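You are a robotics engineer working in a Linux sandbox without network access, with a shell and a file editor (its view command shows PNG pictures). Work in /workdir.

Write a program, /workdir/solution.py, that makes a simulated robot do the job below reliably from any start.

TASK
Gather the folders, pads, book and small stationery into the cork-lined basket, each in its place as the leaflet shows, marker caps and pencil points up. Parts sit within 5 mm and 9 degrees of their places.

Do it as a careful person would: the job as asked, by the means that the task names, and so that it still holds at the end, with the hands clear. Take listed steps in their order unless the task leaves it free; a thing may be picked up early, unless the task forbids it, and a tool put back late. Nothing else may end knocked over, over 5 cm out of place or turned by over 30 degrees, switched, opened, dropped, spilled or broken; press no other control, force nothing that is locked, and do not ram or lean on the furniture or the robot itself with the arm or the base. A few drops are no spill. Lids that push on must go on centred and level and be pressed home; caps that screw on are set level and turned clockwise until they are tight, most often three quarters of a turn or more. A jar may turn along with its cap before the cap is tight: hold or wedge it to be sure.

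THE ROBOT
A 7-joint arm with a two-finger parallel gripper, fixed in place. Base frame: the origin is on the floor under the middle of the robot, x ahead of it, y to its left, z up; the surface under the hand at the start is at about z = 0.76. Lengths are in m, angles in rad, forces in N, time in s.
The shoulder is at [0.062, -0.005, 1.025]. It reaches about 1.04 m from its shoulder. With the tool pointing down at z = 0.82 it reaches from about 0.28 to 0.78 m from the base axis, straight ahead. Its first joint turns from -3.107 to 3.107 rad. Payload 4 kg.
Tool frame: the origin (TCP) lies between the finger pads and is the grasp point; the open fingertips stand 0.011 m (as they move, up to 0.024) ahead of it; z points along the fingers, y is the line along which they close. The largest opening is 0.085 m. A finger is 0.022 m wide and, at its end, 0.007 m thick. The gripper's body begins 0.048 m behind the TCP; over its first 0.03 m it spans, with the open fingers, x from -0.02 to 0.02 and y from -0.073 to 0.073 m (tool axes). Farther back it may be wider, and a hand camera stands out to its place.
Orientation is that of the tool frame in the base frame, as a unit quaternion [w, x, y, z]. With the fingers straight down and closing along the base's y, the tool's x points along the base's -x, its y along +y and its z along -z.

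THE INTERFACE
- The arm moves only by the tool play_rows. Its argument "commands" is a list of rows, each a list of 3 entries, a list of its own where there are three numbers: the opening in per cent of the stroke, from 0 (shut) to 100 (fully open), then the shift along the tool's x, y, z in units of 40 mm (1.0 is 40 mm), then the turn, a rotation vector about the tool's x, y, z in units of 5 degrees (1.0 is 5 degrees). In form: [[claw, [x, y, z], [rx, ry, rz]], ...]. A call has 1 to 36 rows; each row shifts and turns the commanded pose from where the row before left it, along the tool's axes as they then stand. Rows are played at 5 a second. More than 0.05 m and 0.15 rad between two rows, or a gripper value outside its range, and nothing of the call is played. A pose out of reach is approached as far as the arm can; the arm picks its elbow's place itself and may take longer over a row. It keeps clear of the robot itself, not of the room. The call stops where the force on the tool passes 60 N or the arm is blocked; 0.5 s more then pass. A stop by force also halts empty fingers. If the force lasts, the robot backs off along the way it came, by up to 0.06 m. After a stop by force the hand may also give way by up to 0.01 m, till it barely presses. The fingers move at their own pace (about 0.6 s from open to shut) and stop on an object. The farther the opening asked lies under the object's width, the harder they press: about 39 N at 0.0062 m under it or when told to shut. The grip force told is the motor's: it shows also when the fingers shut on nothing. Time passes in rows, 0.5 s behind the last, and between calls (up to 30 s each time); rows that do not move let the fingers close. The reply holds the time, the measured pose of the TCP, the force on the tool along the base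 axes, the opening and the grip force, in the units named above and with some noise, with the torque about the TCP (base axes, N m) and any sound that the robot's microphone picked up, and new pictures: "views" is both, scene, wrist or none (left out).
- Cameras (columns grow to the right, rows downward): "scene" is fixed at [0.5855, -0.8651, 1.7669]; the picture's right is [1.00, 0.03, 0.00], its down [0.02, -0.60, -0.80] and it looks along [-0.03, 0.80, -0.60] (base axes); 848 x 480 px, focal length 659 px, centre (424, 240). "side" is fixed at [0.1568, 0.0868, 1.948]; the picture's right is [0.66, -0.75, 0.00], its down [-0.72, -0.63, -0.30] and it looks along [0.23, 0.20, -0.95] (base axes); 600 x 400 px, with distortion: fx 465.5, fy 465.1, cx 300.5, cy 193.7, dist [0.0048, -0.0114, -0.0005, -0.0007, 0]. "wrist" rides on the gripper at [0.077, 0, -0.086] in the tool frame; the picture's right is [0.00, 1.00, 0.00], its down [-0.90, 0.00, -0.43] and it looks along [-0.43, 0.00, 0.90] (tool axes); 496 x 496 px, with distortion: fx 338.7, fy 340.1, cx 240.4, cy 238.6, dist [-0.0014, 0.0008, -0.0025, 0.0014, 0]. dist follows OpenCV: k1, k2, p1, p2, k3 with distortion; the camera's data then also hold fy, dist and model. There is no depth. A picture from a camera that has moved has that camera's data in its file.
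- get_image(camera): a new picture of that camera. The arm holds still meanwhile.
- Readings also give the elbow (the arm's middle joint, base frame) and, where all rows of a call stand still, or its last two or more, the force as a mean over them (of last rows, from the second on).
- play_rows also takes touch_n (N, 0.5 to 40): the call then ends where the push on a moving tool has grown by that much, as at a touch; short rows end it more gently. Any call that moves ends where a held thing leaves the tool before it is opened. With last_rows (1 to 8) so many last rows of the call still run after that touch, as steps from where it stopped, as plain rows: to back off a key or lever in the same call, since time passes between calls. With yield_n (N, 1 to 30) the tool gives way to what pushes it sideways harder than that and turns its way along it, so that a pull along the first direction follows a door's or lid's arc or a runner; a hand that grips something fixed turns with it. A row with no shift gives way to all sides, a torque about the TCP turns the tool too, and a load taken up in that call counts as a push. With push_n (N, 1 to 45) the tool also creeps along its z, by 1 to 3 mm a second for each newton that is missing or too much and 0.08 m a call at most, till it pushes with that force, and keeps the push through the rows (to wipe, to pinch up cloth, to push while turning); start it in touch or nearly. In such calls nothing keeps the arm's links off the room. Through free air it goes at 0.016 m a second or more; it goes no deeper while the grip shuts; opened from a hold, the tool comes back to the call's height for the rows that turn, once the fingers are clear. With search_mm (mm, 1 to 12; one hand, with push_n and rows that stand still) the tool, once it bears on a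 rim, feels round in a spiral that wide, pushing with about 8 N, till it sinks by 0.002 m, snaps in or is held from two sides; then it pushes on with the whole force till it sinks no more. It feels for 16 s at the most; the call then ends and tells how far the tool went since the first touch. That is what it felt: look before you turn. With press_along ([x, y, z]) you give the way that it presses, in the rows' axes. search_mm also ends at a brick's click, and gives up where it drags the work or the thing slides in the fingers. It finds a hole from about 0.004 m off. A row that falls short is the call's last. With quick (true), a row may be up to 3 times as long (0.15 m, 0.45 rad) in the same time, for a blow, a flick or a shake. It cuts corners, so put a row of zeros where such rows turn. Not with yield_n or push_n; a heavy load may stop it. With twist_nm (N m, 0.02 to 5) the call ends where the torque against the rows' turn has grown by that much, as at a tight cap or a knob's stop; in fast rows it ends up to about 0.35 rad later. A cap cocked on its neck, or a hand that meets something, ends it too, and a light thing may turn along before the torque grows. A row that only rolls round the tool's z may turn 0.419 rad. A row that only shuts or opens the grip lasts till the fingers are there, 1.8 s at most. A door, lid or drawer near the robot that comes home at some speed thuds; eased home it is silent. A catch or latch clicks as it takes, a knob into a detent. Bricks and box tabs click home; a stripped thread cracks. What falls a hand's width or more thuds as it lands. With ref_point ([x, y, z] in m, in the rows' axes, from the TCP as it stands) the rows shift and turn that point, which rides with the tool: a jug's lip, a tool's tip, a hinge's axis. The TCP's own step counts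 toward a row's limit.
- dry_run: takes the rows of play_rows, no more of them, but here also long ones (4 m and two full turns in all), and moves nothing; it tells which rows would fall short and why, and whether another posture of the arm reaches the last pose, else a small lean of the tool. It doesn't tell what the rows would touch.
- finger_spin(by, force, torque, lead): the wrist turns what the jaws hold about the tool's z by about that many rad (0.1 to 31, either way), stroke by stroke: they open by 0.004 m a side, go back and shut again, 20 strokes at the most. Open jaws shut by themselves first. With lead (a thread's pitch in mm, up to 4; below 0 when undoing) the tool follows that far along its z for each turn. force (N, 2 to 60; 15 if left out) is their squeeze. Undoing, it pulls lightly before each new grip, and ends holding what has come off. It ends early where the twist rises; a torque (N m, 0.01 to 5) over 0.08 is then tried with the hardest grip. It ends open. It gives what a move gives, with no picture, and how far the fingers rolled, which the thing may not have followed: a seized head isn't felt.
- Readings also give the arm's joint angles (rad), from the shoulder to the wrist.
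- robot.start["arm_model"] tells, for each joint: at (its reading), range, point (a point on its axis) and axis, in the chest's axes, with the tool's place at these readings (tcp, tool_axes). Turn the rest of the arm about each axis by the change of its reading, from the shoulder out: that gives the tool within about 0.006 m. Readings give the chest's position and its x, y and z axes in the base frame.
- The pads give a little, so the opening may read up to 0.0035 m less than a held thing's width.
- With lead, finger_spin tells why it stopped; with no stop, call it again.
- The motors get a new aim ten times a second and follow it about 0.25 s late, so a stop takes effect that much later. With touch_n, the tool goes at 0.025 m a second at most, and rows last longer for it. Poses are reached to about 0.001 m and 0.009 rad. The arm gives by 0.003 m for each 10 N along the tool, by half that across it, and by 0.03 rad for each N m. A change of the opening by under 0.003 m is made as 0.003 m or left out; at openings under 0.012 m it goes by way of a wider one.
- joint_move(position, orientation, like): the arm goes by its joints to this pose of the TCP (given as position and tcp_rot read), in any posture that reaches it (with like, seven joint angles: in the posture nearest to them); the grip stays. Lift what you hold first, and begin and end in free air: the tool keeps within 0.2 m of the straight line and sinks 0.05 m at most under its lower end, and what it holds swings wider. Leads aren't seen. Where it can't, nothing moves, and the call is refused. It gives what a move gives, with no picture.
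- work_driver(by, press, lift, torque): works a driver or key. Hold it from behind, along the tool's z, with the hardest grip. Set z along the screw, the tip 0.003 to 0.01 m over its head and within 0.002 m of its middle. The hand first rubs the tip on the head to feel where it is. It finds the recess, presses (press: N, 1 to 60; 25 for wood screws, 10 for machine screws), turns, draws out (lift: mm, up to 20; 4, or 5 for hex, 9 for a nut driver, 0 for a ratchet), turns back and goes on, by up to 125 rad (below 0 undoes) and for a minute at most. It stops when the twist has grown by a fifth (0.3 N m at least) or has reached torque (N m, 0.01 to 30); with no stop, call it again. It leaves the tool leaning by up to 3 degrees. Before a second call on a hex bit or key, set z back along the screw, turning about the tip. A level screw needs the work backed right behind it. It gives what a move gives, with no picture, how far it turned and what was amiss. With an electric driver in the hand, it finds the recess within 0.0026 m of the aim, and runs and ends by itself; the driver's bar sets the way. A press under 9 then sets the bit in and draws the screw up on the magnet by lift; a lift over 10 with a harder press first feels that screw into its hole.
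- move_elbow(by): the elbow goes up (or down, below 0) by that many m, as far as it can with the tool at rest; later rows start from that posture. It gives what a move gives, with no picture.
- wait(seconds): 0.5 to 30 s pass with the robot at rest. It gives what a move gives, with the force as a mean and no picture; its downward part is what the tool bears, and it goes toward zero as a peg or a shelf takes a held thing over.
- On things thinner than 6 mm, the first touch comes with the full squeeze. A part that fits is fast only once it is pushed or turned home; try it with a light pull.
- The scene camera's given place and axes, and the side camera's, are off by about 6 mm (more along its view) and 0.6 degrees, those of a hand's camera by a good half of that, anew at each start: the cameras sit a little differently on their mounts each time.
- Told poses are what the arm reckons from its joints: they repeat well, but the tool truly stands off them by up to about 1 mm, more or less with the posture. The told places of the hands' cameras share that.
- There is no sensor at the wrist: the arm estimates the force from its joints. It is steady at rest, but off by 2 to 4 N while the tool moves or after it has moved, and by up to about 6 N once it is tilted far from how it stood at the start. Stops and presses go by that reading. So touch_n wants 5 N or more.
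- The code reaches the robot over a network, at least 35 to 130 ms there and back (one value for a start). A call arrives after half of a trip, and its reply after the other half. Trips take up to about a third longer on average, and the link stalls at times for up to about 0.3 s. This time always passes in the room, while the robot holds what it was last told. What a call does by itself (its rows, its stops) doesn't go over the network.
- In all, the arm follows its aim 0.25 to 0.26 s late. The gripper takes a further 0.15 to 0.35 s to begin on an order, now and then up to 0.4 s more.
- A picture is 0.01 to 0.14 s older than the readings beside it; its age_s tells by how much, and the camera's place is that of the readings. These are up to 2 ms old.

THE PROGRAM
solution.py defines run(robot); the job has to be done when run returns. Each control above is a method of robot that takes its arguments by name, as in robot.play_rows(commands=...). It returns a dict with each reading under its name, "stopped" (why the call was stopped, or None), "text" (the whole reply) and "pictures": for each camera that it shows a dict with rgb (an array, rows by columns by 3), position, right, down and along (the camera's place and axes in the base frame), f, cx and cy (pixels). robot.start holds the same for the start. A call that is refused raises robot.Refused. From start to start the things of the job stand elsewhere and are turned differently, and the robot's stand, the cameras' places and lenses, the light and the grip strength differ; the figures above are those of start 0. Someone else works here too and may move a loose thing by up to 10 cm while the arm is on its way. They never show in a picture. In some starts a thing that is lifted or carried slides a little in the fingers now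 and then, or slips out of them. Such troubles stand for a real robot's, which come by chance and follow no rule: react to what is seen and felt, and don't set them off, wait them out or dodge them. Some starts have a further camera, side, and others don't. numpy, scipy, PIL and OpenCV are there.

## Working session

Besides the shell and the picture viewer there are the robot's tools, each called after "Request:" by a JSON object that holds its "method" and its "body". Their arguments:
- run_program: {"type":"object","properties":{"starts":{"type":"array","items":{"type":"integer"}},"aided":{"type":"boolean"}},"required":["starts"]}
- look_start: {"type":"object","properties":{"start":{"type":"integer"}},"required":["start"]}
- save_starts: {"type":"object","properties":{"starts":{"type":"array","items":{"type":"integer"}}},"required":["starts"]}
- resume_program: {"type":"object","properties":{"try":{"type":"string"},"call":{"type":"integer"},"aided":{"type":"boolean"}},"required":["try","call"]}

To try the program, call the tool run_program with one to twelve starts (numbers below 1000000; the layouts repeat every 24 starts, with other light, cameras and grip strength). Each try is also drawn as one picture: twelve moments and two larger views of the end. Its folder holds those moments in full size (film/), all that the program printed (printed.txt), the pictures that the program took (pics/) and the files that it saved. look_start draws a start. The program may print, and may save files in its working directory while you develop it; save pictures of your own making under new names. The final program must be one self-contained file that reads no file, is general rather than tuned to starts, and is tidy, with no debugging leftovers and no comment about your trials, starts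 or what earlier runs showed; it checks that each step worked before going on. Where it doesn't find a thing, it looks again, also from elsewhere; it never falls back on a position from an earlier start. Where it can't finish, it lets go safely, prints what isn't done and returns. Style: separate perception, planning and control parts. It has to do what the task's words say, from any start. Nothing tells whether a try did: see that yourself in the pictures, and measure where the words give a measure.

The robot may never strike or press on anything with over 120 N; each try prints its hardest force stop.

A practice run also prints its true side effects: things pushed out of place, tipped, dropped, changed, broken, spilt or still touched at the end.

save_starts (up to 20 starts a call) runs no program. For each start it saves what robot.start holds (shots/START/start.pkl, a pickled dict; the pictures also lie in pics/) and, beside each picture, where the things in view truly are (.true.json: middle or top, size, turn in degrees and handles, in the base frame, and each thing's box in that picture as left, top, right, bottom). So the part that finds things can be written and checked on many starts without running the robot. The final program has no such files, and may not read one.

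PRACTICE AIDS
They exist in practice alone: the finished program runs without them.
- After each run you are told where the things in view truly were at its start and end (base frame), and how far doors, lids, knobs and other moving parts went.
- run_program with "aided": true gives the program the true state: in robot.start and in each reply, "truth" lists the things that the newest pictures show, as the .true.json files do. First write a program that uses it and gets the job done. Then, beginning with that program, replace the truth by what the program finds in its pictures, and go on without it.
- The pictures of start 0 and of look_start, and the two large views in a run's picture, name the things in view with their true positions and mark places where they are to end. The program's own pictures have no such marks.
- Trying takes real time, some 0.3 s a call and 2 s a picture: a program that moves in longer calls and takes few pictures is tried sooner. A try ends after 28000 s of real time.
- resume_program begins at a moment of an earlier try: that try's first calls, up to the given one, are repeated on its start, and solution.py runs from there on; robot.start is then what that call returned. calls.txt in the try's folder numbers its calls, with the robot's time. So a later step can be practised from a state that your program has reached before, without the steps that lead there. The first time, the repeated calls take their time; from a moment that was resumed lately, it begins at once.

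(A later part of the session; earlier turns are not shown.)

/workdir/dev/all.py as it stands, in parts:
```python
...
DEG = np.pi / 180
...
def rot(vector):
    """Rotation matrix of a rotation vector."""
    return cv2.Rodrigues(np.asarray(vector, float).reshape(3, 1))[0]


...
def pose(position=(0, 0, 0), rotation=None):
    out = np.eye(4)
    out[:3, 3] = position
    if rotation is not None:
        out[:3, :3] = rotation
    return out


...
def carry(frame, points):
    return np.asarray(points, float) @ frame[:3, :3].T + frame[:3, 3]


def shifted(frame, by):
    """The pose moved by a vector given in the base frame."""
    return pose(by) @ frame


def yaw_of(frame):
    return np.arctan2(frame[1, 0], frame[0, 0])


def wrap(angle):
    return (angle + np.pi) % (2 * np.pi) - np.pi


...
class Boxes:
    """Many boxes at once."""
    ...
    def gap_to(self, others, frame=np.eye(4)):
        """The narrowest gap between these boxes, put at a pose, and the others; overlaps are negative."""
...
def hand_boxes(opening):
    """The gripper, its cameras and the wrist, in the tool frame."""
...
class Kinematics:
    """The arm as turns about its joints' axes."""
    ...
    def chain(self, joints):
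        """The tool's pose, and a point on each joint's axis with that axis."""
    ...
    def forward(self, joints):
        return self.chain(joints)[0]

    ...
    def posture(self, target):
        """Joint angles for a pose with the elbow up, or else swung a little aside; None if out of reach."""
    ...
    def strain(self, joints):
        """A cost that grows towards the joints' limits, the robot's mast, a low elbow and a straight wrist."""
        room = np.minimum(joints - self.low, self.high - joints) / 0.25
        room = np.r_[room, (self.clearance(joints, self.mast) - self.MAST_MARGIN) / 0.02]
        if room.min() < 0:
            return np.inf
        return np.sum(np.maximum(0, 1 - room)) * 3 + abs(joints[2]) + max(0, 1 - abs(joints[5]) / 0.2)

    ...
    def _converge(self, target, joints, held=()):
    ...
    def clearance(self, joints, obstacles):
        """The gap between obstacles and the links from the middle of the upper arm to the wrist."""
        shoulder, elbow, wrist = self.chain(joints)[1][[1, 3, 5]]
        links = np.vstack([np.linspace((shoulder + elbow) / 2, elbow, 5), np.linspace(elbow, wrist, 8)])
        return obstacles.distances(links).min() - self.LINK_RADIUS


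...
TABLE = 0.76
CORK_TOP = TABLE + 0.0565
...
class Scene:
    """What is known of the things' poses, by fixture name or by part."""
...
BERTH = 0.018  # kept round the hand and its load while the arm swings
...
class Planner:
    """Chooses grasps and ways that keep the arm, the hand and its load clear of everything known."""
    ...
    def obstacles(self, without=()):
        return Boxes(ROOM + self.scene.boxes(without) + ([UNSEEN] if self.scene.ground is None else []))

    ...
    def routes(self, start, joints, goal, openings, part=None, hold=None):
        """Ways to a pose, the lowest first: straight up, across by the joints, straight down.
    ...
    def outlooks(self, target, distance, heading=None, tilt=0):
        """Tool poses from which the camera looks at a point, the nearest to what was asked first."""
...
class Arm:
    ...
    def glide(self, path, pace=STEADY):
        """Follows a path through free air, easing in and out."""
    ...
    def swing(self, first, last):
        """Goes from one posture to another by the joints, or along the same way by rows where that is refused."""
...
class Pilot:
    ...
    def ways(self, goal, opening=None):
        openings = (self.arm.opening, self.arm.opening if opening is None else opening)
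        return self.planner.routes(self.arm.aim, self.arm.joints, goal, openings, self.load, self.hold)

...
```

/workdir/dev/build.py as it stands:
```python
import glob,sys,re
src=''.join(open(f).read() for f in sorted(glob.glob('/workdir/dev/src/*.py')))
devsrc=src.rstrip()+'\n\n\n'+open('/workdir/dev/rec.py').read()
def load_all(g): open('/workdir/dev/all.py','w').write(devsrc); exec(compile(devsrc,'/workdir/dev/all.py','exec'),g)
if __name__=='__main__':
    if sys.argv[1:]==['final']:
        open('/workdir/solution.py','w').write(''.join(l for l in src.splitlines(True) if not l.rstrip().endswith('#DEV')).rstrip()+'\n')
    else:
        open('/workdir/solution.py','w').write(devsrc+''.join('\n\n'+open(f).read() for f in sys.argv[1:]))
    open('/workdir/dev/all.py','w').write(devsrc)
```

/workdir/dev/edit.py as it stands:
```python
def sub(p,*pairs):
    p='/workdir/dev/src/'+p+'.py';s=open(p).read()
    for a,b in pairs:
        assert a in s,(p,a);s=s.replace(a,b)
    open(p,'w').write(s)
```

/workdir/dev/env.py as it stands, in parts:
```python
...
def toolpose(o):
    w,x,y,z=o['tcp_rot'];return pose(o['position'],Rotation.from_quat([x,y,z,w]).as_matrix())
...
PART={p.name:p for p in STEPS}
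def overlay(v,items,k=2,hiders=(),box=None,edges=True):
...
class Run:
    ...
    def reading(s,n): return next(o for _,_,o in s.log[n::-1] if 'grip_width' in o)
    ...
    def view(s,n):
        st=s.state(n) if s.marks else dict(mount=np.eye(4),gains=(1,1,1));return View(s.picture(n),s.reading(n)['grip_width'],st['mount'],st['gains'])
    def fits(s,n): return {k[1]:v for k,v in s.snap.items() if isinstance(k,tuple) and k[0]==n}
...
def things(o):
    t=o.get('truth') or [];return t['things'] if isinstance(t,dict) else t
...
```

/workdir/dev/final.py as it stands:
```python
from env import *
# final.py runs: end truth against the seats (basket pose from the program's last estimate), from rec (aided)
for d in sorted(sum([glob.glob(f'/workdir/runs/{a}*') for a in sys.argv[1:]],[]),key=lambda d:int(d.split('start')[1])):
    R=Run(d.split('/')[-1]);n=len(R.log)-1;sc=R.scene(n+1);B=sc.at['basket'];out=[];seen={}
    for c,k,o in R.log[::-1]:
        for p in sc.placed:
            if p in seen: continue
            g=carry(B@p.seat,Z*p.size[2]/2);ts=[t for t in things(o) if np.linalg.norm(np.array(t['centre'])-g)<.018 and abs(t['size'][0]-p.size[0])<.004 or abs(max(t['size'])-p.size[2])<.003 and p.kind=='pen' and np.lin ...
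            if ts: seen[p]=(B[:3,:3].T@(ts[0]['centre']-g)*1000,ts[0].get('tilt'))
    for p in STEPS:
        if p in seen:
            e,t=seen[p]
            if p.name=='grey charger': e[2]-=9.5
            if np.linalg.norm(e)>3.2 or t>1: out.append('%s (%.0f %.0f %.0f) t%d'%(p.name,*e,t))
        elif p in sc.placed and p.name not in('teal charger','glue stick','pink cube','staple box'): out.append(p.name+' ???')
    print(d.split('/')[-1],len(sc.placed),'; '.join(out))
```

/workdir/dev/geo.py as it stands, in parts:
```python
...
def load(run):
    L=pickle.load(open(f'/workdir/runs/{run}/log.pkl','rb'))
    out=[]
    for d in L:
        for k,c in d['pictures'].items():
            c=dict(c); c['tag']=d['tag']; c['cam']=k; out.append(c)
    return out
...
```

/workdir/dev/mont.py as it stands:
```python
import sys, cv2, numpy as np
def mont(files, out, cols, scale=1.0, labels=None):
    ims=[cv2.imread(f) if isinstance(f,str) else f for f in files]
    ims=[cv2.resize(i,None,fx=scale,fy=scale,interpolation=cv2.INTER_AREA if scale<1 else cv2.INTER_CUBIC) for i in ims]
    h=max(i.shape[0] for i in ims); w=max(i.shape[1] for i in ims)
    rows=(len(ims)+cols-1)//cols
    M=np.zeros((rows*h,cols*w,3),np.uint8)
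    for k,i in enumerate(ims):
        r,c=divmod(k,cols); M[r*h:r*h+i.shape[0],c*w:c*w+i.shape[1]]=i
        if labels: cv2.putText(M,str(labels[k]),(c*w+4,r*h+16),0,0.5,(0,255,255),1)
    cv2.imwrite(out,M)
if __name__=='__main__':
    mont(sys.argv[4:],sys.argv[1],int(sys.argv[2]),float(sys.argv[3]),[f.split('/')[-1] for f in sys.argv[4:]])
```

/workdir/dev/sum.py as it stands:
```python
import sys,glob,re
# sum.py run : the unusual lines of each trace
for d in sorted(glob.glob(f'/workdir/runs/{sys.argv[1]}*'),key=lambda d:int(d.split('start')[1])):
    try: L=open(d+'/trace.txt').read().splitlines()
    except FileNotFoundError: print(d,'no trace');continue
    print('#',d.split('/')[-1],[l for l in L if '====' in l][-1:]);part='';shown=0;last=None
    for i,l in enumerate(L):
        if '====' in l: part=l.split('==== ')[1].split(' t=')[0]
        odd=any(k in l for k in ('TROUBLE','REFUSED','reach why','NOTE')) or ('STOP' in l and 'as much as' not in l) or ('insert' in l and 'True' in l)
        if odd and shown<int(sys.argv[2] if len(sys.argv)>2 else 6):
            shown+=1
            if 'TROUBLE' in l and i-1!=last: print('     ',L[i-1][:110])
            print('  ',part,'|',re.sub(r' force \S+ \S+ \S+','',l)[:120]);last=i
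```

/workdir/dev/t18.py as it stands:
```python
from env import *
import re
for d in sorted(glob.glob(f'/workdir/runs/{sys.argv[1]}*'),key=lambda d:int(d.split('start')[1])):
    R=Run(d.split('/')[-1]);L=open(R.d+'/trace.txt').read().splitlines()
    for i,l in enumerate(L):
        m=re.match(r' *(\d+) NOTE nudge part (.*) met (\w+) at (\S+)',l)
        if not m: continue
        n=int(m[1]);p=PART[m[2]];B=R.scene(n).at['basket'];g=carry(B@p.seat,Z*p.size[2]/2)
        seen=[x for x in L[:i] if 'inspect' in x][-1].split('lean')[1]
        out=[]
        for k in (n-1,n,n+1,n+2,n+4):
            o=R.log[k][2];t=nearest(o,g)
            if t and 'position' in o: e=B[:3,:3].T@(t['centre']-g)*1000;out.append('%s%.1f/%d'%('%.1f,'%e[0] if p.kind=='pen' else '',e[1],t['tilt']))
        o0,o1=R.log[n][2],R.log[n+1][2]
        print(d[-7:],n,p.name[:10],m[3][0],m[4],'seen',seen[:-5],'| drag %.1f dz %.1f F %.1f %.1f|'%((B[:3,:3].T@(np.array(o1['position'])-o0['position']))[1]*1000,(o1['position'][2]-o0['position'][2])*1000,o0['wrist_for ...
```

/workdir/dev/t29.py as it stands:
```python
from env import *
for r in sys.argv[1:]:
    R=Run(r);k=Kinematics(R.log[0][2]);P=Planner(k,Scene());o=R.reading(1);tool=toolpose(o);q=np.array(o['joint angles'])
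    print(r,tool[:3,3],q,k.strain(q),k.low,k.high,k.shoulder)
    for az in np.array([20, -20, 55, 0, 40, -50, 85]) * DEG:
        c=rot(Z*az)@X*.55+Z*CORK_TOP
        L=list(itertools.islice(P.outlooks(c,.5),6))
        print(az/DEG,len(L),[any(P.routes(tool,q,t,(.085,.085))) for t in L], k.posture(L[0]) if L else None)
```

```bash
cd /workdir/dev; python3 - <<'E'
from edit import sub
sub('e_planning',("""        Each is the pose at which to leave off rising, and the joint angles there and at the end of the way
        across. The fingers change from one opening to the other at that end.
""","""        Each is the pose at which to leave off rising, and the postures of the way across, at whose end the
        fingers change from one opening to the other. In the last ways one joint moves before or after the rest.
"""),
("""            for (top, first), (_, last) in itertools.product(*ends):
                count = int(np.abs(last - first).max() / 0.04) + 2
                if all(self.is_free(q, leaving, obstacles) for q in np.linspace(first, last, count)):
                    yield top, first, last
                    break

    def is_free(self, joints, moving, obstacles):
        return (moving.gap_to(obstacles, self.kinematics.forward(joints)) > BERTH
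                and self.kinematics.clearance(joints, obstacles) > BERTH and np.isfinite(self.kinematics.strain(joints)))
""","""            for (top, first), (_, last) in itertools.product(*ends):
                if self.is_free(first, last, leaving, obstacles):
                    yield top, [first, last]
                    break
        for (top, first), (_, last), alone in itertools.product(*ends, np.eye(7, dtype=bool)[[1, 0, 2, 6, 4]]):
            for corner in (np.where(alone, last, first), np.where(alone, first, last)):
                if self.is_free(first, corner, leaving, obstacles) and self.is_free(corner, last, leaving, obstacles):
                    yield top, [first, corner, last]

    def is_free(self, first, last, moving, obstacles):
        kinematics = self.kinematics
        return all(moving.gap_to(obstacles, kinematics.forward(joints)) > BERTH
                   and kinematics.clearance(joints, obstacles) > BERTH and np.isfinite(kinematics.strain(joints))
                   for joints in np.linspace(first, last, int(np.abs(last - first).max() / 0.04) + 2))
"""))
sub('f_control',("""            for top, first, last in itertools.islice(self.ways(goal, opening), tried, tried + 1):
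                try:
                    self.arm.glide([top])
                    self.arm.swing(first, last)
""","""            for top, postures in itertools.islice(self.ways(goal, opening), tried, tried + 1):
                try:
                    self.arm.glide([top])
                    for first, last in itertools.pairwise(postures):
                        self.arm.swing(first, last)
"""))
E
grep -n "is_free\|routes(" *.py src/*.py | grep -v "^all.py"
cd ..; python3 dev/build.py; cd dev;  python3 t29.py 012_start33 012_start35
cat > t30.py <<'E'
from env import *
K=pickle.load(open('/workdir/dev/kins.pkl','rb'));r=np.random.default_rng(int(sys.argv[1]));U=r.uniform;bad=0;n=0;cor=0
while n<150:
    k=Kinematics(K[r.integers(11)]);P=Planner(k,Scene())
    tool=pose(rot(Z*U(-50,80)*DEG)@X*U(.36,.56)+Z*U(1.04,1.15),np.diag([-1.,1,-1]))
    q=k._converge(tool,np.array([U(-2.5,2.5),U(-.6,.6),U(-1.8,1.8),1.5,0,1.5,U(-3,3)]),held=[2])
    if q is None: continue
    q=wrap(q)
    if abs(q[1])>.7 or q[3]<0 or q[5]<0 or k.clearance(q,k.mast)<0.01: continue
    up=shifted(tool,Z*max(.01,TABLE+.39-tool[2,3]));q=k._converge(up,q)
    if q is None: continue
    n+=1;c=rot(Z*20*DEG)@X*.55+Z*CORK_TOP;t=next(P.outlooks(c,.5));w=next(P.routes(up,q,t,(.085,.085)),None)
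    if w is None: bad+=1;print('BAD',tool[:3,3],q,k.strain(q))
    elif len(w[1])>2: cor+=1
    elif np.abs(w[1][0]-q).max()>.5: print('jump',q,w[1][0],k.clearance(q,k.mast))
print(n,bad,cor)
E
python3 t30.py 0
```

```text
t29.py:8:        print(az/DEG,len(L),[any(P.routes(tool,q,t,(.085,.085))) for t in L], k.posture(L[0]) if L else None)
t6.py:10:            g=sc.at[p]@a.take;pre=g@pose(-Z*STAND_OFF);r1=next(P.routes(tool,q,pre,a.grasp.wide),None)
t6.py:12:            r2=next(P.routes(up,k.posture(up),hov,a.grasp.width,p,inverse(a.grasp.tool)),None)
src/e_planning.py:309:                there = self.routes(tool, joints, grasping @ pose(-Z * STAND_OFF), (opening, plan.grasp.wide))
src/e_planning.py:310:                onward = self.routes(lifted, None, self.hover(plan.spot, hold), (plan.grasp.width,) * 2, part, hold)
src/e_planning.py:344:    def routes(self, start, joints, goal, openings, part=None, hold=None):
src/e_planning.py:362:                if self.is_free(first, last, leaving, obstacles):
src/e_planning.py:367:                if self.is_free(first, corner, leaving, obstacles) and self.is_free(corner, last, leaving, obstacles):
src/e_planning.py:370:    def is_free(self, first, last, moving, obstacles):
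src/f_control.py:143:        return self.planner.routes(self.arm.aim, self.arm.joints, goal, openings, self.load, self.hold)
012_start33 [ 0.3764 -0.0072  1.1498] [-1.993 -0.459 -1.264  1.497 -0.447  1.77  -2.473] 1.71952 [-2.9943 -2.1391 -2.9943  0.2    -2.9943 -1.982  -2.9943] [2.9943 2.1391 2.9943 2.4707 2.9943 1.982  2.9943] [0.0551 0.0023 1.025 ]
20.0 6 [False, False, False, False, False, False] [ 0.4072  0.04    0.      1.4037  0.0263  1.2543 -0.0608]
-20.0 6 [False, False, False, False, False, False] [-0.4159  0.0402  0.      1.4036 -0.0302  1.2545  0.0696]
55.0 6 [False, False, False, False, False, False] [ 0.7143  0.1221 -0.45    1.3266  0.1405  1.2688 -0.2019]
0.0 6 [False, False, False, False, False, False] [-0.0044  0.03    0.      1.4143 -0.002   1.253   0.0045]
40.0 6 [False, False, False, False, False, False] [ 0.4078  0.0888 -0.45    1.3609  0.1078  1.2615 -0.1595]
-50.0 6 [False, True, False, False, False, True] [-1.0088  0.0889  0.      1.3507 -0.0613  1.2618  0.1416]
85.0 6 [False, False, False, False, False, False] [ 0.9594  0.271  -0.9     1.4739  0.3897  1.0877 -0.4233]
012_start35 [ 0.3758 -0.0191  1.15  ] [-2.058 -0.504 -1.222  1.497 -0.483  1.799 -2.386] 2.025519999999999 [-2.9943 -2.1391 -2.9943  0.2    -2.9943 -1.982  -2.9943] [2.9943 2.1391 2.9943 2.4707 2.9943 1.982  2.9943] [0.0552 0.0023 1.025 ]
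20.0 6 [True, True, True, True, True, False] [ 0.4088  0.0402  0.      1.4038  0.0268  1.2541 -0.062 ]
-20.0 6 [True, True, True, True, True, False] [-0.4143  0.0397  0.      1.4043 -0.0297  1.2542  0.0685]
55.0 6 [True, True, True, True, True, False] [ 0.7157  0.1227 -0.45    1.3262  0.1412  1.2688 -0.2028]
0.0 6 [True, True, True, True, False, False] [-0.0027  0.0298  0.      1.4147 -0.0015  1.2528  0.0032]
40.0 6 [True, True, True, True, True, False] [ 0.4093  0.0893 -0.45    1.3607  0.1085  1.2614 -0.1606]
-50.0 6 [True, True, True, True, True, True] [-1.0076  0.088   0.      1.3518 -0.061   1.2615  0.1409]
85.0 6 [False, False, True, True, False, True] [ 0.9606  0.2718 -0.9     1.4733  0.3907  1.0878 -0.424 ]
BAD [0.387  0.0038 1.1194] [-0.0406  0.0326 -0.0497  1.4934  0.0017  1.6156  3.1325] inf
jump [-0.977   0.4103 -0.9514  1.1726  0.3342  1.7133 -3.0254] [-0.4092  0.2794  0.      1.1951 -0.      1.6671 -2.7326] 0.1820334997131183
jump [ 2.1895  0.1933  1.2403  1.4298 -0.1833  1.647   2.1729] [ 0.8247  0.1397 -0.45    1.3901  0.0606  1.6255  1.8745] 0.013882273365116708
jump [ 0.637   0.1835  0.6686  1.3553 -0.1136  1.6412 -3.1257] [-0.5397  0.2692 -0.9     1.3158  0.2107  1.654   2.8175] 0.06716295784426501
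jump [-0.7302  0.2958 -0.7916  1.264   0.2097  1.6646  3.1223] [ 0.4639  0.2615  0.9     1.3061 -0.205   1.6687 -2.7426] 0.14447154833249587
BAD [0.1938 0.366  1.1141] [-2.8546 -0.6096  1.4208  1.3508  0.6269  1.8361  1.2897] 3.9936852808441685
jump [ 0.2096  0.2626  0.2988  1.2261 -0.0769  1.6638 -3.0688] [-0.5595  0.378  -0.9     1.1961  0.2957  1.6978  2.876 ] 0.1079031318964356
jump [ 1.5026  0.0858  0.0985  1.4361 -0.0085  1.6201  1.7368] [ 0.6677  0.1629 -0.9     1.4119  0.1275  1.6275  1.5877] 0.02633869484956055
jump [ 1.621   0.09    1.5342  1.5146 -0.0903  1.6231  3.05  ] [-0.5716  0.0968 -0.9     1.4631  0.0757  1.6181  2.8191] 0.028416007936725586
jump [ 0.8435  0.5714  1.0829  0.9572 -0.5203  1.8514 -3.1345] [0.3512 0.4567 0.     0.9308 0.0001 1.754  2.7903] 0.12163148404779373
jump [ 1.6649  0.2938  0.2454  1.1804 -0.0709  1.6754  1.705 ] [ 1.2115  0.3287 -0.45    1.1613  0.1416  1.6812  1.5174] 0.027059065791468807
jump [ 0.6086  0.1103  0.5701  1.3995 -0.0596  1.649   3.0955] [-0.5959  0.1935 -0.9     1.3619  0.1518  1.6575  2.8597] 0.05227924694148391
jump [ 1.2968  0.2602  1.2343  1.3809 -0.2465  1.6699  3.0432] [0.3868 0.1568 0.     1.3534 0.0001 1.6314 2.7547] 0.053218267951134345
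jump [-0.8831  0.4185 -1.1215  1.2235  0.3789  1.7164  2.9973] [ 0.4144  0.2936  0.9     1.2709 -0.2301  1.6821 -2.7034] 0.18363858064140393
jump [ 0.638   0.5305  0.9642  0.975  -0.4431  1.8187 -3.0021] [-0.0494  0.4808 -0.45    0.9386  0.2063  1.76    2.8258] 0.1371810158139944
jump [-0.6815  0.3792 -0.6345  1.1263  0.223   1.7014 -3.03  ] [-0.0094  0.3247  0.45    1.1552 -0.1403  1.6908 -2.7194] 0.1755190050570401
jump [ 1.2601  0.2567  1.4191  1.4291 -0.255   1.6697 -3.013 ] [-0.5195  0.2011 -0.9     1.3786  0.1576  1.6361  2.7817] 0.055904042786808945
BAD [0.2022 0.4081 1.0439] [-2.6932 -0.59    1.654   1.2121  0.6095  1.8219  1.3942] 2.732175619369719
jump [ 3.0815 -0.3082 -1.7842  1.354  -0.3039  1.7134 -1.7791] [-0.9732  0.1158  0.      1.3787  0.0001  1.6471 -2.1685] 0.13462206624038253
jump [ 1.9925  0.1845  1.1376  1.4178 -0.1677  1.6446  2.2675] [ 0.7108  0.1494 -0.45    1.3794  0.0649  1.6273  1.9886] 0.024223822216819076
150 3 4
```

```bash
cd /workdir/dev; cat > t31.py <<'E'
from env import *
R=Run('012_start33');k=Kinematics(R.log[0][2]);P=Planner(k,Scene());o=R.reading(1);tool=toolpose(o);q=np.array(o['joint angles'])
c=rot(Z*20*DEG)@X*.55+Z*CORK_TOP;t=next(P.outlooks(c,.5));last=k.posture(t);H=Boxes(hand_boxes(.085));ob=P.obstacles()
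def show(a,b):
    for j in np.linspace(a,b,8): print('  ',j,'%.3f %.3f mast %.3f'%(H.gap_to(ob,k.forward(j)),k.clearance(j,ob),k.clearance(j,k.mast)),k.forward(j)[:3,3],k.chain(j)[1][3])
show(q,last);print()
m=q.copy();m[1]=last[1];show(q,m);show(m,last)
E
python3 t31.py
```

```text
   [-1.993 -0.459 -1.264  1.497 -0.447  1.77  -2.473] 0.030 0.038 mast 0.071 [ 0.3766 -0.0069  1.1501] [0.1297 0.1791 1.3995]
   [-1.6501 -0.3877 -1.0834  1.4837 -0.3794  1.6963 -2.1284] 0.030 0.035 mast 0.035 [0.3739 0.01   1.1844] [0.0643 0.1645 1.4124]
   [-1.3072 -0.3164 -0.9029  1.4704 -0.3118  1.6227 -1.7838] 0.030 -0.010 mast -0.010 [0.3767 0.021  1.2117] [0.0171 0.129  1.4233]
   [-0.9643 -0.2451 -0.7223  1.457  -0.2442  1.549  -1.4392] 0.030 -0.005 mast -0.005 [0.3887 0.0309 1.2294] [-0.0062  0.0834  1.4321]
   [-0.6215 -0.1738 -0.5417  1.4437 -0.1766  1.4753 -1.0946] 0.030 0.018 mast 0.018 [0.4102 0.0463 1.2363] [-0.0054  0.0393  1.4388]
   [-0.2786 -0.1025 -0.3611  1.4304 -0.1089  1.4016 -0.75  ] 0.030 0.029 mast 0.029 [0.4381 0.0737 1.233 ] [0.0149 0.007  1.4433]
   [ 0.0643 -0.0313 -0.1806  1.4171 -0.0413  1.328  -0.4054] 0.030 0.044 mast 0.044 [0.4659 0.117  1.2216] [ 0.0461 -0.0063  1.4455]
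   [ 0.4072  0.04    0.      1.4037  0.0263  1.2543 -0.0608] 0.030 0.047 mast 0.047 [0.4862 0.177  1.2058] [0.0776 0.0019 1.4454]

   [-1.993 -0.459 -1.264  1.497 -0.447  1.77  -2.473] 0.030 0.038 mast 0.071 [ 0.3766 -0.0069  1.1501] [0.1297 0.1791 1.3995]
   [-1.993  -0.3877 -1.264   1.497  -0.447   1.77   -2.473 ] 0.030 0.044 mast 0.070 [ 0.3728 -0.0153  1.1585] [0.1185 0.1543 1.4122]
   [-1.993  -0.3164 -1.264   1.497  -0.447   1.77   -2.473 ] 0.030 0.049 mast 0.063 [ 0.3688 -0.0242  1.1663] [0.1071 0.1288 1.4229]
   [-1.993  -0.2451 -1.264   1.497  -0.447   1.77   -2.473 ] 0.030 0.049 mast 0.049 [ 0.3645 -0.0337  1.1734] [0.0953 0.1026 1.4317]
   [-1.993  -0.1738 -1.264   1.497  -0.447   1.77   -2.473 ] 0.030 0.037 mast 0.037 [ 0.3601 -0.0435  1.1797] [0.0833 0.0759 1.4383]
   [-1.993  -0.1025 -1.264   1.497  -0.447   1.77   -2.473 ] 0.030 0.029 mast 0.029 [ 0.3555 -0.0538  1.1852] [0.0712 0.0489 1.4429]
   [-1.993  -0.0313 -1.264   1.497  -0.447   1.77   -2.473 ] 0.030 0.031 mast 0.031 [ 0.3508 -0.0643  1.1899] [0.059  0.0216 1.4453]
   [-1.993  0.04  -1.264  1.497 -0.447  1.77  -2.473] 0.030 0.044 mast 0.044 [ 0.3459 -0.0752  1.1938] [ 0.0467 -0.0057  1.4456]
   [-1.993  0.04  -1.264  1.497 -0.447  1.77  -2.473] 0.030 0.044 mast 0.044 [ 0.3459 -0.0752  1.1938] [ 0.0467 -0.0057  1.4456]
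   [-1.6501  0.04   -1.0834  1.4837 -0.3794  1.6963 -2.1284] 0.030 0.048 mast 0.048 [ 0.3684 -0.059   1.1844] [ 0.0504 -0.0104  1.4456]
   [-1.3072  0.04   -0.9029  1.4704 -0.3118  1.6227 -1.7838] 0.030 0.051 mast 0.051 [ 0.3927 -0.0381  1.1782] [ 0.0556 -0.0134  1.4456]
   [-0.9643  0.04   -0.7223  1.457  -0.2442  1.549  -1.4392] 0.030 0.052 mast 0.052 [ 0.4177 -0.011   1.1755] [ 0.0615 -0.0142  1.4455]
   [-0.6215  0.04   -0.5417  1.4437 -0.1766  1.4753 -1.0946] 0.030 0.053 mast 0.053 [0.4419 0.0237 1.1767] [ 0.0674 -0.0129  1.4455]
   [-0.2786  0.04   -0.3611  1.4304 -0.1089  1.4016 -0.75  ] 0.030 0.052 mast 0.052 [0.4632 0.0665 1.1821] [ 0.0725 -0.0094  1.4455]
   [ 0.0643  0.04   -0.1806  1.4171 -0.0413  1.328  -0.4054] 0.030 0.050 mast 0.050 [0.4789 0.1179 1.1917] [ 0.076  -0.0043  1.4454]
   [ 0.4072  0.04    0.      1.4037  0.0263  1.2543 -0.0608] 0.030 0.047 mast 0.047 [0.4862 0.177  1.2058] [0.0776 0.0019 1.4454]
```

```bash
cd /workdir/dev; python3 - <<'E'
from edit import sub
sub('e_planning',("""        kinematics = self.kinematics
        return all(moving.gap_to(obstacles, kinematics.forward(joints)) > BERTH
                   and kinematics.clearance(joints, obstacles) > BERTH and np.isfinite(kinematics.strain(joints))
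""","""        return all(moving.gap_to(obstacles, self.kinematics.forward(joints)) > BERTH
                   and self.kinematics.clearance(joints, obstacles) > BERTH
"""))
E
cd ..; python3 dev/build.py; cd dev;  python3 t29.py 012_start33 012_start35 | cut -c1-60; python3 t30.py 0 | grep -v jump;python3 t30.py 1 | grep -v jump; cd ..; grep -c REFUSED runs/01[12]_start*/trace.txt | grep -v ":0"; python3 dev/sum.py 012
```

```text
012_start33 [ 0.3764 -0.0072  1.1498] [-1.993 -0.459 -1.264 
20.0 6 [True, True, True, True, True, False] [ 0.4072  0.04 
-20.0 6 [True, True, True, True, True, False] [-0.4159  0.04
55.0 6 [True, True, True, True, True, False] [ 0.7143  0.122
0.0 6 [True, True, True, True, True, False] [-0.0044  0.03  
40.0 6 [True, True, True, True, True, False] [ 0.4078  0.088
-50.0 6 [True, True, True, True, True, True] [-1.0088  0.088
85.0 6 [True, True, True, True, True, True] [ 0.9594  0.271 
012_start35 [ 0.3758 -0.0191  1.15  ] [-2.058 -0.504 -1.222 
20.0 6 [True, True, True, True, True, False] [ 0.4088  0.040
-20.0 6 [True, True, True, True, True, False] [-0.4143  0.03
55.0 6 [True, True, True, True, True, False] [ 0.7157  0.122
0.0 6 [True, True, True, True, True, False] [-0.0027  0.0298
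40.0 6 [True, True, True, True, True, False] [ 0.4093  0.089
-50.0 6 [True, True, True, True, True, True] [-1.0076  0.088
85.0 6 [True, True, True, True, True, True] [ 0.9606  0.2718
BAD [0.1938 0.366  1.1141] [-2.8546 -0.6096  1.4208  1.3508  0.6269  1.8361  1.2897] 3.9936852808441685
BAD [0.2022 0.4081 1.0439] [-2.6932 -0.59    1.654   1.2121  0.6095  1.8219  1.3942] 2.732175619369719
150 2 2
BAD [ 0.2805 -0.3301  1.0464] [ 2.9765 -0.555  -1.5335  1.2747 -0.5778  1.8409 -1.5339] 5.626671909210408
150 1 4
runs/011_start11/trace.txt:2
runs/011_start3/trace.txt:1
runs/012_start34/trace.txt:2
# 012_start24 [' 658 ==== end t=1579 wall 1463 cpu 72']
   manila folder |   45 insert aside 0.0 0.0 0.0 sunk 40.6 of 48.2 stopped True
   yellow steno pad |  122 NOTE nudge part yellow steno pad met False at 0.3
   yellow steno pad |  138 NOTE nudge part yellow steno pad met False at 0.4
   yellow steno pad |  154 NOTE nudge part yellow steno pad met False at 0.3
   red notebook |  227 NOTE nudge part red notebook met True at 0.5
   right pencil |  340 insert aside 0.0 -0.0 0.0 sunk -2.4 of 39.2 stopped True
# 012_start25 [' 564 ==== end t=1438 wall 1326 cpu 87']
   review |  510 NOTE nudge part left pencil met False at -0.8
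   review |  533 NOTE nudge part right pencil met False at -1.3
   review |  548 NOTE nudge part right pencil met True at -0.5
# 012_start26 [' 507 ==== end t=1258 wall 1211 cpu 75']
   battery pack |  178 insert aside 0.0 0.0 -0.0 sunk 27.5 of 28.2 stopped True
# 012_start27 [' 509 ==== end t=1247 wall 1169 cpu 67']
# 012_start28 [' 521 ==== end t=1300 wall 1155 cpu 66']
   review |  489 NOTE nudge part left pencil met False at -1.8
   review |  505 NOTE nudge part left pencil met False at -0.6
# 012_start29 [' 531 ==== end t=1357 wall 1236 cpu 75']
   review |  510 NOTE nudge part left pencil met True at -0.3
# 012_start30 [' 485 ==== end t=1210 wall 1142 cpu 71']
# 012_start31 [' 603 ==== end t=1513 wall 1416 cpu 81']
   manila folder |   44 insert aside 0.0 0.0 0.0 sunk 5.3 of 48.2 stopped True
   manila folder |   52 NOTE squared slide 2.8
   red notebook |  160 STOP call play_rows why stopped in row 8: the held thing left the tool; the commanded pose is 
   red notebook |  160 TROUBLE why it slipped from the fingers
       194 near sup 0.32 n 108 d -0.2 0.7 0.4 r -0.0 -0.0 0.9
   battery pack |  195 TROUBLE why it is not where it was
   book |  239 STOP call play_rows why stopped in row 7: the held thing left the tool; the commanded pose is 
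# 012_start32 [' 684 ==== end t=1695 wall 1764 cpu 305']
   payroll folder |   83 NOTE nudge part payroll folder met True at 0.6
   payroll folder |  101 NOTE nudge part payroll folder met True at 0.5
   payroll folder |  118 NOTE nudge part payroll folder met False at 0.3
   right pencil |  307 STOP call joint_move why the held thing left the tool; the commanded pose is now the measured o
   right pencil |  307 TROUBLE why it slipped from the fingers
       322 near sup 0.49 n 127 d 0.3 0.0 -0.5 r -0.0 -0.2 -0.0
   right pencil |  327 TROUBLE why the fingers did not get hold of it
# 012_start33 []
# 012_start34 [' 513 ==== end t=1272 wall 1148 cpu 65']
   red notebook |  157 NOTE nudge part red notebook met True at -0.3
   red notebook |  174 NOTE nudge part red notebook met True at -0.2
   battery pack |  201 REFUSED why it found no way there; nothing moved
   battery pack |  203 REFUSED why it found no way there; nothing moved
# 012_start35 []
```

```bash
cd /workdir; python3 dev/final.py 012; python3 dev/t18.py 012 2>&1 | tail -30 || (cd dev; python3 t18.py 012); grep -n "stapler" runs/012_start32/trace.txt | cut -c1-170; sed -n '/==== red stapler/,/==== teal/p' runs/012_start32/trace.txt | cut -c1-170
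```

```text
012_start24 20 red notebook (3 1 0) t0
012_start25 20 
012_start26 20 black notebook (-4 -2 -0) t0; yellow stapler (-4 -0 0) t0; red stapler (-4 -1 0) t0
012_start27 20 payroll folder (3 1 -2) t0; blue steno pad (4 -1 -1) t0; yellow steno pad (3 -0 -1) t0; grey charger (1 1 -4) t0
012_start28 20 red notebook (-3 -0 -1) t0
012_start29 20 red stapler (-3 -2 -0) t0
012_start30 20 
012_start31 20 payroll folder (3 -1 -2) t0; yellow steno pad (4 -0 -2) t0; black notebook (-2 -1 -2) t0; red notebook (4 1 -2) t0; left pencil (2 -0 -2) t0; right pencil (2 -1 -2) t0; red stapler (0 -2 -2) t0; grey charger (2 -0 -4) t0
012_start32 19 
start24 122 yellow ste F 0.3 seen  0.0 -9. | drag 10.5 dz -0.3 F 4.6 5.7| -4.5/3  -4.5/2  0.5/0  4.7/2  4.7/2
start24 138 yellow ste F 0.4 seen  -0.0 9.8 | drag -11.1 dz -0.4 F 3.9 5.6| 4.7/2  4.7/2  -1.0/1  -4.5/2  -4.5/2
start24 154 yellow ste F 0.3 seen  0.0 -8. | drag 8.8 dz -0.1 F 4.2 3.7| -4.5/2  -3.8/2  0.5/0  -0.3/0  0.5/0
start24 227 red notebo T 0.5 seen  0.0 -11. | drag 0.4 dz 0.0 F -0.1 2.7| -5.1/4  -5.1/4  -5.1/4  2.0/0  1.3/0
start24 625 right penc F -1.0 seen  4.0 -14. | drag 18.2 dz 0.5 F 3.3 6.8| 2.2,-6.7/5  2.2,-6.7/5  0.1,2.5/1  0.8,0.4/2  -1.3,-4.5/3
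start24 641 right penc T -0.3 seen  -3.5 -8. | drag -0.2 dz -0.1 F 2.5 4.9| -1.3,-4.5/3  -0.6,-3.8/3  -1.3,-4.5/3  1.5,-0.3/0  1.5,-0.3/0
start25 510 left penci F -0.8 seen  11.3 -1.2 | drag 1.3 dz 0.0 F 4.5 3.9| 5.3,-0.7/4  6.3,-0.7/4  -0.7,0.3/1  1.3,0.3/1  1.3,0.3/1
start25 533 right penc F -1.3 seen  7.4 -0.6 | drag 0.2 dz 0.1 F 4.9 5.3| 4.3,0.3/2  4.3,0.3/3  1.3,1.3/0  1.3,0.3/1  -4.7,0.3/5
start25 548 right penc T -0.5 seen  -12.1 -0. | drag 0.4 dz -0.1 F 1.8 4.8| -4.7,0.3/5  -4.7,0.3/5  -4.7,0.3/5  2.3,0.3/1  2.3,-0.7/0
start28 489 left penci F -1.8 seen  6.1 -11.1 | drag 13.1 dz 0.2 F 5.2 4.7| 2.8,-4.8/4  2.8,-3.8/4  -1.2,2.2/1  -0.2,1.2/2  -3.2,-4.8/4
start28 505 left penci F -0.6 seen  -4.9 -10.9 | drag 14.2 dz 0.1 F 4.5 4.6| -3.2,-4.8/4  -2.2,-4.8/4  -0.2,2.2/1  0.8,1.2/0  0.8,1.2/0
start29 510 left penci T -0.3 seen  5.2 -5. | drag 0.4 dz 0.0 F 1.6 4.0| 2.7,-1.5/2  2.7,-1.5/2  2.7,-0.5/2  -0.3,1.6/1  0.7,0.6/0
start32 83 payroll fo T 0.6 seen  0.0 -10.7 | drag -0.1 dz 0.0 F 1.3 4.7| -6.4/3  -6.4/3  -6.4/3  0.7/0  -6.4/4
start32 101 payroll fo T 0.5 seen  0.0 -13.2 | drag -0.1 dz 0.0 F 2.7 5.0| -6.4/4  -6.4/4  -6.4/4  0.7/0  -7.8/4
start32 118 payroll fo F 0.3 seen  -0.0 -13.8 | drag 18.2 dz 0.8 F 5.2 6.4| -7.8/4  -7.8/4  2.1/1  -0.0/0  0.7/0
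start34 157 red notebo T -0.3 seen  0.0 -8. | drag 1.0 dz -0.1 F 0.3 3.4| -2.5/3  -2.5/3  -1.5/3  2.5/0  -2.5/3
start34 174 red notebo T -0.2 seen  0.0 -9. | drag -0.3 dz 0.0 F -0.2 4.8| -2.5/3  -2.5/3  -3.5/3  2.5/0  2.5/0
5:  27 yellow stapler sup 0.87 n 59
6:  27 red stapler sup 0.85 n 117
166: 425 ==== yellow stapler t=1055 wall 1017 cpu 87
176: 450 seated sup 0.84 n 40 part yellow stapler lean -1.0 -0.1 -0.0
177: 450 ==== red stapler t=1109 wall 1066 cpu 94
185: 471 seated sup 0.67 n 53 part red stapler lean 3.1 -2.9 0.0
262: 614 seated sup 0.86 n 36 part yellow stapler lean 0.1 0.7 0.0
263: 614 seated sup 0.83 n 41 part red stapler lean 0.5 1.1 0.0
300: 649 seated sup 0.90 n 36 part yellow stapler lean 1.5 0.7 0.0
301: 649 seated sup 0.78 n 41 part red stapler lean 0.2 0.9 0.0
338: 684 seated sup 0.91 n 36 part yellow stapler lean 0.2 0.9 0.0
339: 684 seated sup 0.81 n 41 part red stapler lean 0.3 1.0 0.0
 450 ==== red stapler t=1109 wall 1066 cpu 94
 450 plan cost 8.8 final True short 4.9 lean 18.0
 455 track sup 0.88 n 96 d -1.0 1.1 0.3 r 0.0 -0.0 -0.3
 457 near sup 0.86 n 121 d -0.1 0.3 0.3 r 0.0 -0.0 -0.0
 460 grip width 23.2 want 22.0
 464 basket sup 0.83 n 223 d 0.7 0.7 -0.0 r 0.0 -0.0 -0.0
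 466 basket sup 0.74 n 144 d 1.1 0.5 -0.0 r 0.0 -0.0 0.1
 468 insert aside 0.0 0.0 0.0 sunk 2.5 of 4.3 stopped False
 471 seated sup 0.67 n 53 part red stapler lean 3.1 -2.9 0.0
 471 ==== teal charger t=1159 wall 1118 cpu 98Traceback (most recent call last):
  File "/workdir/dev/final.py", line 4, in <module>
    R=Run(d.split('/')[-1]);n=len(R.log)-1;sc=R.scene(n+1);B=sc.at['basket'];out=[];seen={}
                                              ~~~~~~~^^^^^
  File "/workdir/dev/env.py", line 44, in scene
    st=s.state(n);sc=Scene();sc.at={PART.get(k,k):v for k,v in st['at'].items()};sc.placed={PART[k] for k in st['placed']};return sc
  File "/workdir/dev/env.py", line 41, in state
    def state(s,n): return s.snap[max([m for m in s.marks if m<n] or s.marks[:1])]
                                  ~~~^^^^^^^^^^^^^^^^^^^^^^^^^^^^^^^^^^^^^^^^^^^^
ValueError: max() iterable argument is empty
```

```bash
cd /workdir; awk '/==== right pencil/{f=1} /==== red marker/{f=0} f' runs/012_start32/trace.txt | cut -c1-170 | head -70; sed -n '296,330p' runs/012_start32/calls.txt | cut -c1-150
```

```text
 288 ==== right pencil t=718 wall 701 cpu 47
 288 plan cost 3.3 final True short 2.0 lean 0.0
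 296 track sup 0.91 n 116 d 0.0 -1.0 -0.3 r 0.0 -0.0 -0.0
 298 near sup 0.86 n 128 d 0.0 0.0 0.2 r 0.0 -0.0 -0.0
 301 grip width 7.1 want 7.4
 307 STOP call joint_move why the held thing left the tool; the commanded pose is now the measured o force -1.8 0.6 0.9
 307 TROUBLE why it slipped from the fingers
 308 ==== right pencil t=764 wall 736 cpu 49
 317 right pencil sup 0.76 n 143 d 1.7 -33.9 -12.5 r -12.4 98.7 142.9
 317 plan cost 16.0 final True short 0.0 lean 0.0
 320 track sup 0.56 n 112 d 0.7 -0.0 0.7 r -0.0 -0.0 -0.0
 322 near sup 0.49 n 127 d 0.3 0.0 -0.5 r -0.0 -0.2 -0.0
 327 TROUBLE why the fingers did not get hold of it
 328 ==== right pencil t=812 wall 779 cpu 58
 333 right pencil sup 0.81 n 150 d -10.1 0.9 -0.4 r 1.9 0.8 -2.5
 333 TROUBLE why there is no way to take it
 334 ==== right pencil t=824 wall 798 cpu 63
 338 right pencil sup 0.84 n 152 d 0.3 0.6 0.3 r 0.3 -0.1 0.6
 338 TROUBLE why there is no way to take it
 339 ==== right pencil t=835 wall 814 cpu 69
 343 right pencil sup 0.83 n 152 d 0.0 -0.2 0.0 r -0.4 0.0 -0.1
 343 TROUBLE why there is no way to take it
 344 ==== right pencil t=846 wall 830 cpu 74
 348 right pencil sup 0.84 n 150 d -0.1 -0.1 -0.2 r 0.2 0.0 -0.0
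 348 TROUBLE why there is no way to take it
 576 ==== right pencil t=1368 wall 1324 cpu 105
 583 right pencil sup 0.83 n 152 d 0.4 1.6 0.3 r 0.0 -0.0 -0.2
 583 TROUBLE why there is no way to take it
 584 ==== right pencil t=1383 wall 1353 cpu 116
 588 right pencil sup 0.86 n 150 d 0.0 -0.2 -0.1 r -0.1 0.0 0.1
 588 TROUBLE why there is no way to take it
 589 ==== right pencil t=1399 wall 1378 cpu 126
 593 right pencil sup 0.87 n 150 d 0.2 -0.4 -0.0 r 0.0 -0.0 -0.3
 593 TROUBLE why there is no way to take it
 594 ==== right pencil t=1415 wall 1402 cpu 136
 598 right pencil sup 0.82 n 152 d -0.4 0.1 -0.0 r -0.0 0.0 -0.0
 598 TROUBLE why there is no way to take it
 599 ==== right pencil t=1431 wall 1427 cpu 147
 603 right pencil sup 0.84 n 150 d -0.0 -0.7 0.1 r -0.2 0.0 0.1
 603 TROUBLE why there is no way to take it
 604 ==== right pencil t=1446 wall 1451 cpu 157
 608 right pencil sup 0.84 n 150 d 0.1 0.6 0.1 r 0.2 0.0 -0.0
 608 TROUBLE why there is no way to take it
 614 seated sup 0.76 n 98 part manila folder lean -0.0 1.6 0.0
 614 seated sup 0.82 n 104 part payroll folder lean -0.0 2.6 0.0
 614 seated sup 0.74 n 172 part blue steno pad lean -0.0 2.4 0.0
 614 seated sup 0.87 n 162 part yellow steno pad lean -0.0 1.1 0.0
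 614 seated sup 0.60 n 200 part black notebook lean -0.0 1.0 0.0
 614 seated sup 0.79 n 178 part red notebook lean -0.0 0.4 0.0
 614 seated sup 0.65 n 61 part battery pack lean -0.7 2.8 -0.0
 614 seated sup 0.87 n 159 part book lean -0.0 0.3 0.0
 614 seated sup 0.59 n 74 part left pencil lean 1.6 1.6 0.0
 614 seated sup 0.80 n 59 part red marker lean 0.2 0.8 0.0
 614 seated sup 0.73 n 64 part green marker lean 2.0 2.0 0.0
 614 seated sup 0.79 n 67 part blue marker lean 1.3 2.2 0.0
 614 seated sup 0.86 n 36 part yellow stapler lean 0.1 0.7 0.0
 614 seated sup 0.83 n 41 part red stapler lean 0.5 1.1 0.0
 614 seated sup 0.90 n 19 part teal charger lean 0.4 -1.0 0.0
 614 seated sup 0.92 n 27 part grey charger lean 2.3 0.5 0.0
 614 seated sup 0.78 n 35 part glue stick lean 1.7 0.0 0.0
 614 seated sup 0.90 n 37 part pink cube lean 0.7 0.4 0.0
 614 seated sup 0.93 n 35 part staple box lean 1.0 1.2 0.0
 614 ==== review t=1480 wall 1484 cpu 169
 614 ==== right pencil t=1480 wall 1484 cpu 169
 619 right pencil sup 0.86 n 150 d 0.3 -0.1 -0.1 r -0.0 -0.1 0.2
 619 TROUBLE why there is no way to take it
 620 ==== right pencil t=1489 wall 1513 cpu 181
 624 right pencil sup 0.83 n 152 d -0.3 0.3 -0.0 r -0.0 0.0 -0.3
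 624 TROUBLE why there is no way to take it
 625 ==== right pencil t=1505 wall 1536 cpu 191
296 738.5 s get_image
297 741.0 s play_rows
298 741.1 s get_image
299 742.5 s play_rows
300 745.7 s play_rows
301 747.1 s play_rows
302 749.5 s play_rows
303 753.1 s play_rows
304 756.3 s joint_move
305 759.4 s joint_move
306 762.5 s joint_move
307 764.2 s joint_move
308 764.3 s get_image
309 765.5 s play_rows
310 768.4 s play_rows
311 771.5 s joint_move
312 774.5 s joint_move
313 777.4 s joint_move
314 779.2 s play_rows
315 779.3 s get_image
316 781.9 s joint_move
317 782.0 s get_image
318 797.0 s joint_move
319 798.6 s play_rows
320 798.6 s get_image
321 801.1 s play_rows
322 801.2 s get_image
323 802.6 s play_rows
324 805.8 s play_rows
325 807.4 s play_rows
326 809.2 s play_rows
327 812.5 s play_rows
328 812.6 s get_image
329 819.5 s joint_move
330 821.3 s play_rows
```

```bash
cd /workdir/dev; cat show.py; python3 - <<'E'
from env import *
R=Run('012_start32')
ims=[]
for n in [320,322,333,455,457,471]:
    v=R.view(n);f=R.fits(n);p=PART['right pencil'] if n<400 else PART['red stapler']
    print(n,list(f))
    fr=list(f.values())[-1]
    fr=fr.frame if hasattr(fr,'frame') else fr
    if n<400: ims.append(overlay(v,[],k=1))
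    else: ims.append(cv2.resize(overlay(v,[],k=3,box=(carry(fr,p.middle),82)),(496,496)))
cv2.imwrite('a.png',np.vstack([np.hstack(ims[:3]),np.hstack(ims[3:])]))
for n in range(320,329): o=R.log[n][2];print(n,R.log[n][0],o.get('position'),o.get('grip_width'),o.get('stopped'),o.get('wrist_force'))
E
```

```text
from env import *
# show.py run n[:x,y,r] ... : pictures with the traced fits
R=Run(sys.argv[1]);ims=[]
for a in sys.argv[2:]:
    bare=a.endswith('b');a=a.rstrip('b')
    n=int(a.split(':')[0]);n=min(R.shots(),key=lambda m:abs(m-n));v=R.view(n);p=R.part(n)
    items=[] if bare else [(BASKET if l=='basket' else PART[l].shape if l in PART else p.shape,f[0]) for l,f in R.fits(n).items() if l in PART or l in('basket','held','track','seated')]
    if ':' in a:
        x,y,r=map(int,a.split(':')[1].split(','));k=int(np.ceil(248/r));im=overlay(v,items,k)[max(0,y-r)*k:(y+r)*k,max(0,x-r)*k:(x+r)*k];im=cv2.resize(im,(496,496),interpolation=cv2.INTER_AREA)
    else: im=overlay(v,items,1)
    im=np.ascontiguousarray(im);cv2.putText(im,str(n),(4,16),0,.6,(0,255,255),2);ims.append(im)
mont(ims,'/workdir/dev/a.png',min(3,len(ims)),1.0 if len(ims)<=6 else 0.85)
320 ['track']
322 ['near']
333 ['right pencil']
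455 ['track']Traceback (most recent call last):
  File "<stdin>", line 10, in <module>
  File "/workdir/dev/all.py", line 63, in carry
    return np.asarray(points, float) @ frame[:3, :3].T + frame[:3, 3]
                                       ~~~~~^^^^^^^^
TypeError: tuple indices must be integers or slices, not tuple
```

View /workdir/dev/a.png

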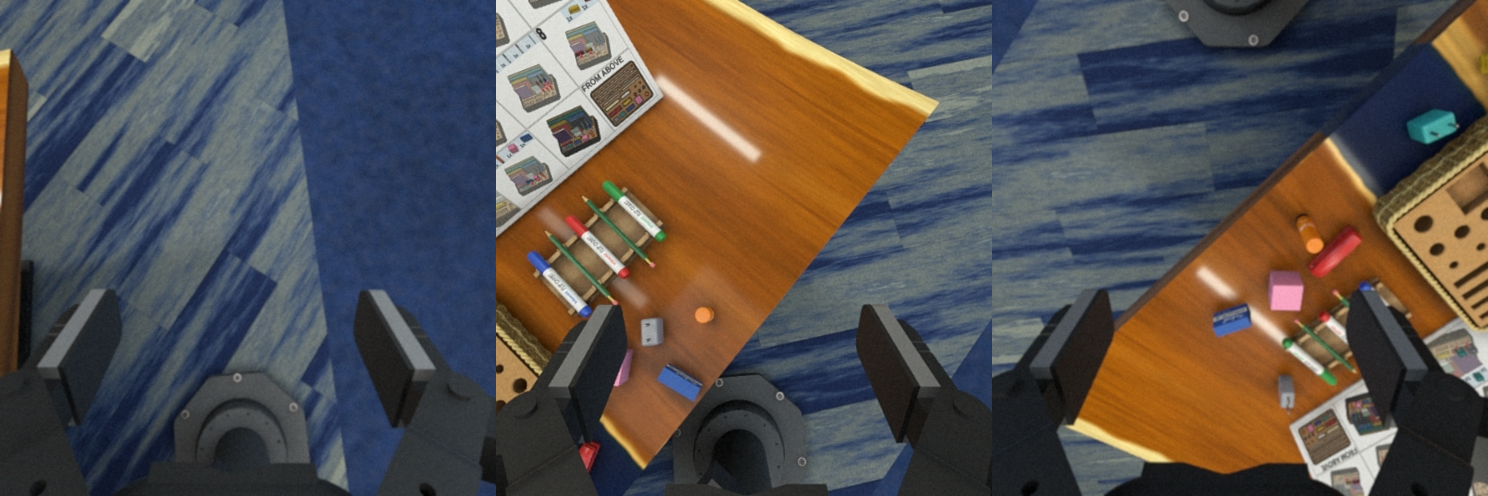

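```bash
cd /workdir/dev; python3 - <<'E'
from env import *
R=Run('012_start32')
ims=[]
for n in [320,322,333,455,457,471]:
    v=R.view(n);f=R.fits(n);p=PART['right pencil'] if n<400 else PART['red stapler']
    fr=list(f.values())[-1][0]
    if n<400: ims.append(overlay(v,[],k=1))
    else: ims.append(cv2.resize(overlay(v,[],k=3,box=(carry(fr,p.middle),82)),(496,496)))
cv2.imwrite('a.png',np.vstack([np.hstack(ims[:3]),np.hstack(ims[3:])]))
for n in range(320,329): o=R.log[n][2];print(n,R.log[n][0],o.get('position'),o.get('grip_width'),o.get('stopped'),o.get('wrist_force'))
for n in [27,455,457,460,464,466,468,469,470,471,614]:
    o=R.log[n][2]
    print(n,[(t['name'],t['centre'],t.get('turn_deg',t.get('turned',t.get('yaw_deg')))) for t in things(o) if 'stapler' in t['name']], [ (k,np.degrees(yaw_of(v[0]))) for k,v in R.fits(n).items() if 'stapler' in k or k in('track','near')])
print(things(R.log[455][2])[0])
E
```

```text
320 get_image None None None None
321 play_rows [0.7359, 0.1953, 0.8206] 0.0211 None [1.4, 1.8, 2.1]
322 get_image None None None None
323 play_rows [0.7357, 0.1963, 0.821] 0.0211 None [1.4, 1.3, 1.8]
324 play_rows [0.7377, 0.1942, 0.786] 0.0211 None [0.1, -0.6, 2.2]
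325 play_rows [0.7385, 0.1939, 0.791] 0.0 None [-1.4, -1.1, 5.5]
326 play_rows [0.7382, 0.1939, 0.7911] 0.0208 None [0.7, 0.2, 1.3]
327 play_rows [0.7342, 0.1981, 0.8618] 0.0208 None [0.0, -0.4, -0.1]
328 get_image None None None None
27 [('stapler', [0.445, 0.15, 0.774], None), ('stapler', [0.234, 0.34, 0.774], None)] [('yellow stapler', np.float64(-91.3547134875599)), ('red stapler', np.float64(116.5439393506524))]
455 [('stapler', [0.445, 0.15, 0.774], None), ('stapler', [0.441, 0.336, 0.821], None)] [('track', np.float64(116.2627410610824))]
457 [('stapler', [0.445, 0.15, 0.774], None), ('stapler', [0.441, 0.336, 0.821], None)] [('near', np.float64(116.23227432934485))]
460 [('stapler', [0.445, 0.15, 0.775], None), ('stapler', [0.441, 0.336, 0.821], None)] []
464 [('stapler', [0.368, 0.407, 0.997], None), ('stapler', [0.441, 0.336, 0.821], None)] []
466 [('stapler', [0.368, 0.407, 0.84], None), ('stapler', [0.441, 0.336, 0.821], None)] []
468 [('stapler', [0.368, 0.406, 0.826], None), ('stapler', [0.441, 0.336, 0.821], None)] []
469 [('stapler', [0.367, 0.406, 0.824], None), ('stapler', [0.441, 0.336, 0.821], None)] []
470 [('stapler', [0.367, 0.406, 0.824], None), ('stapler', [0.441, 0.336, 0.821], None)] []
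471 [('stapler', [0.367, 0.406, 0.824], None), ('stapler', [0.441, 0.336, 0.821], None)] []
614 [('stapler', [0.369, 0.408, 0.821], None), ('stapler', [0.441, 0.336, 0.821], None)] []
{'name': 'manila folder', 'centre': [0.553, 0.442, 0.88], 'size': [0.305, 0.006, 0.225], 'yaw': -45.0, 'tilt': 0, 'foot_top_z': [0.768, 0.993]}
```

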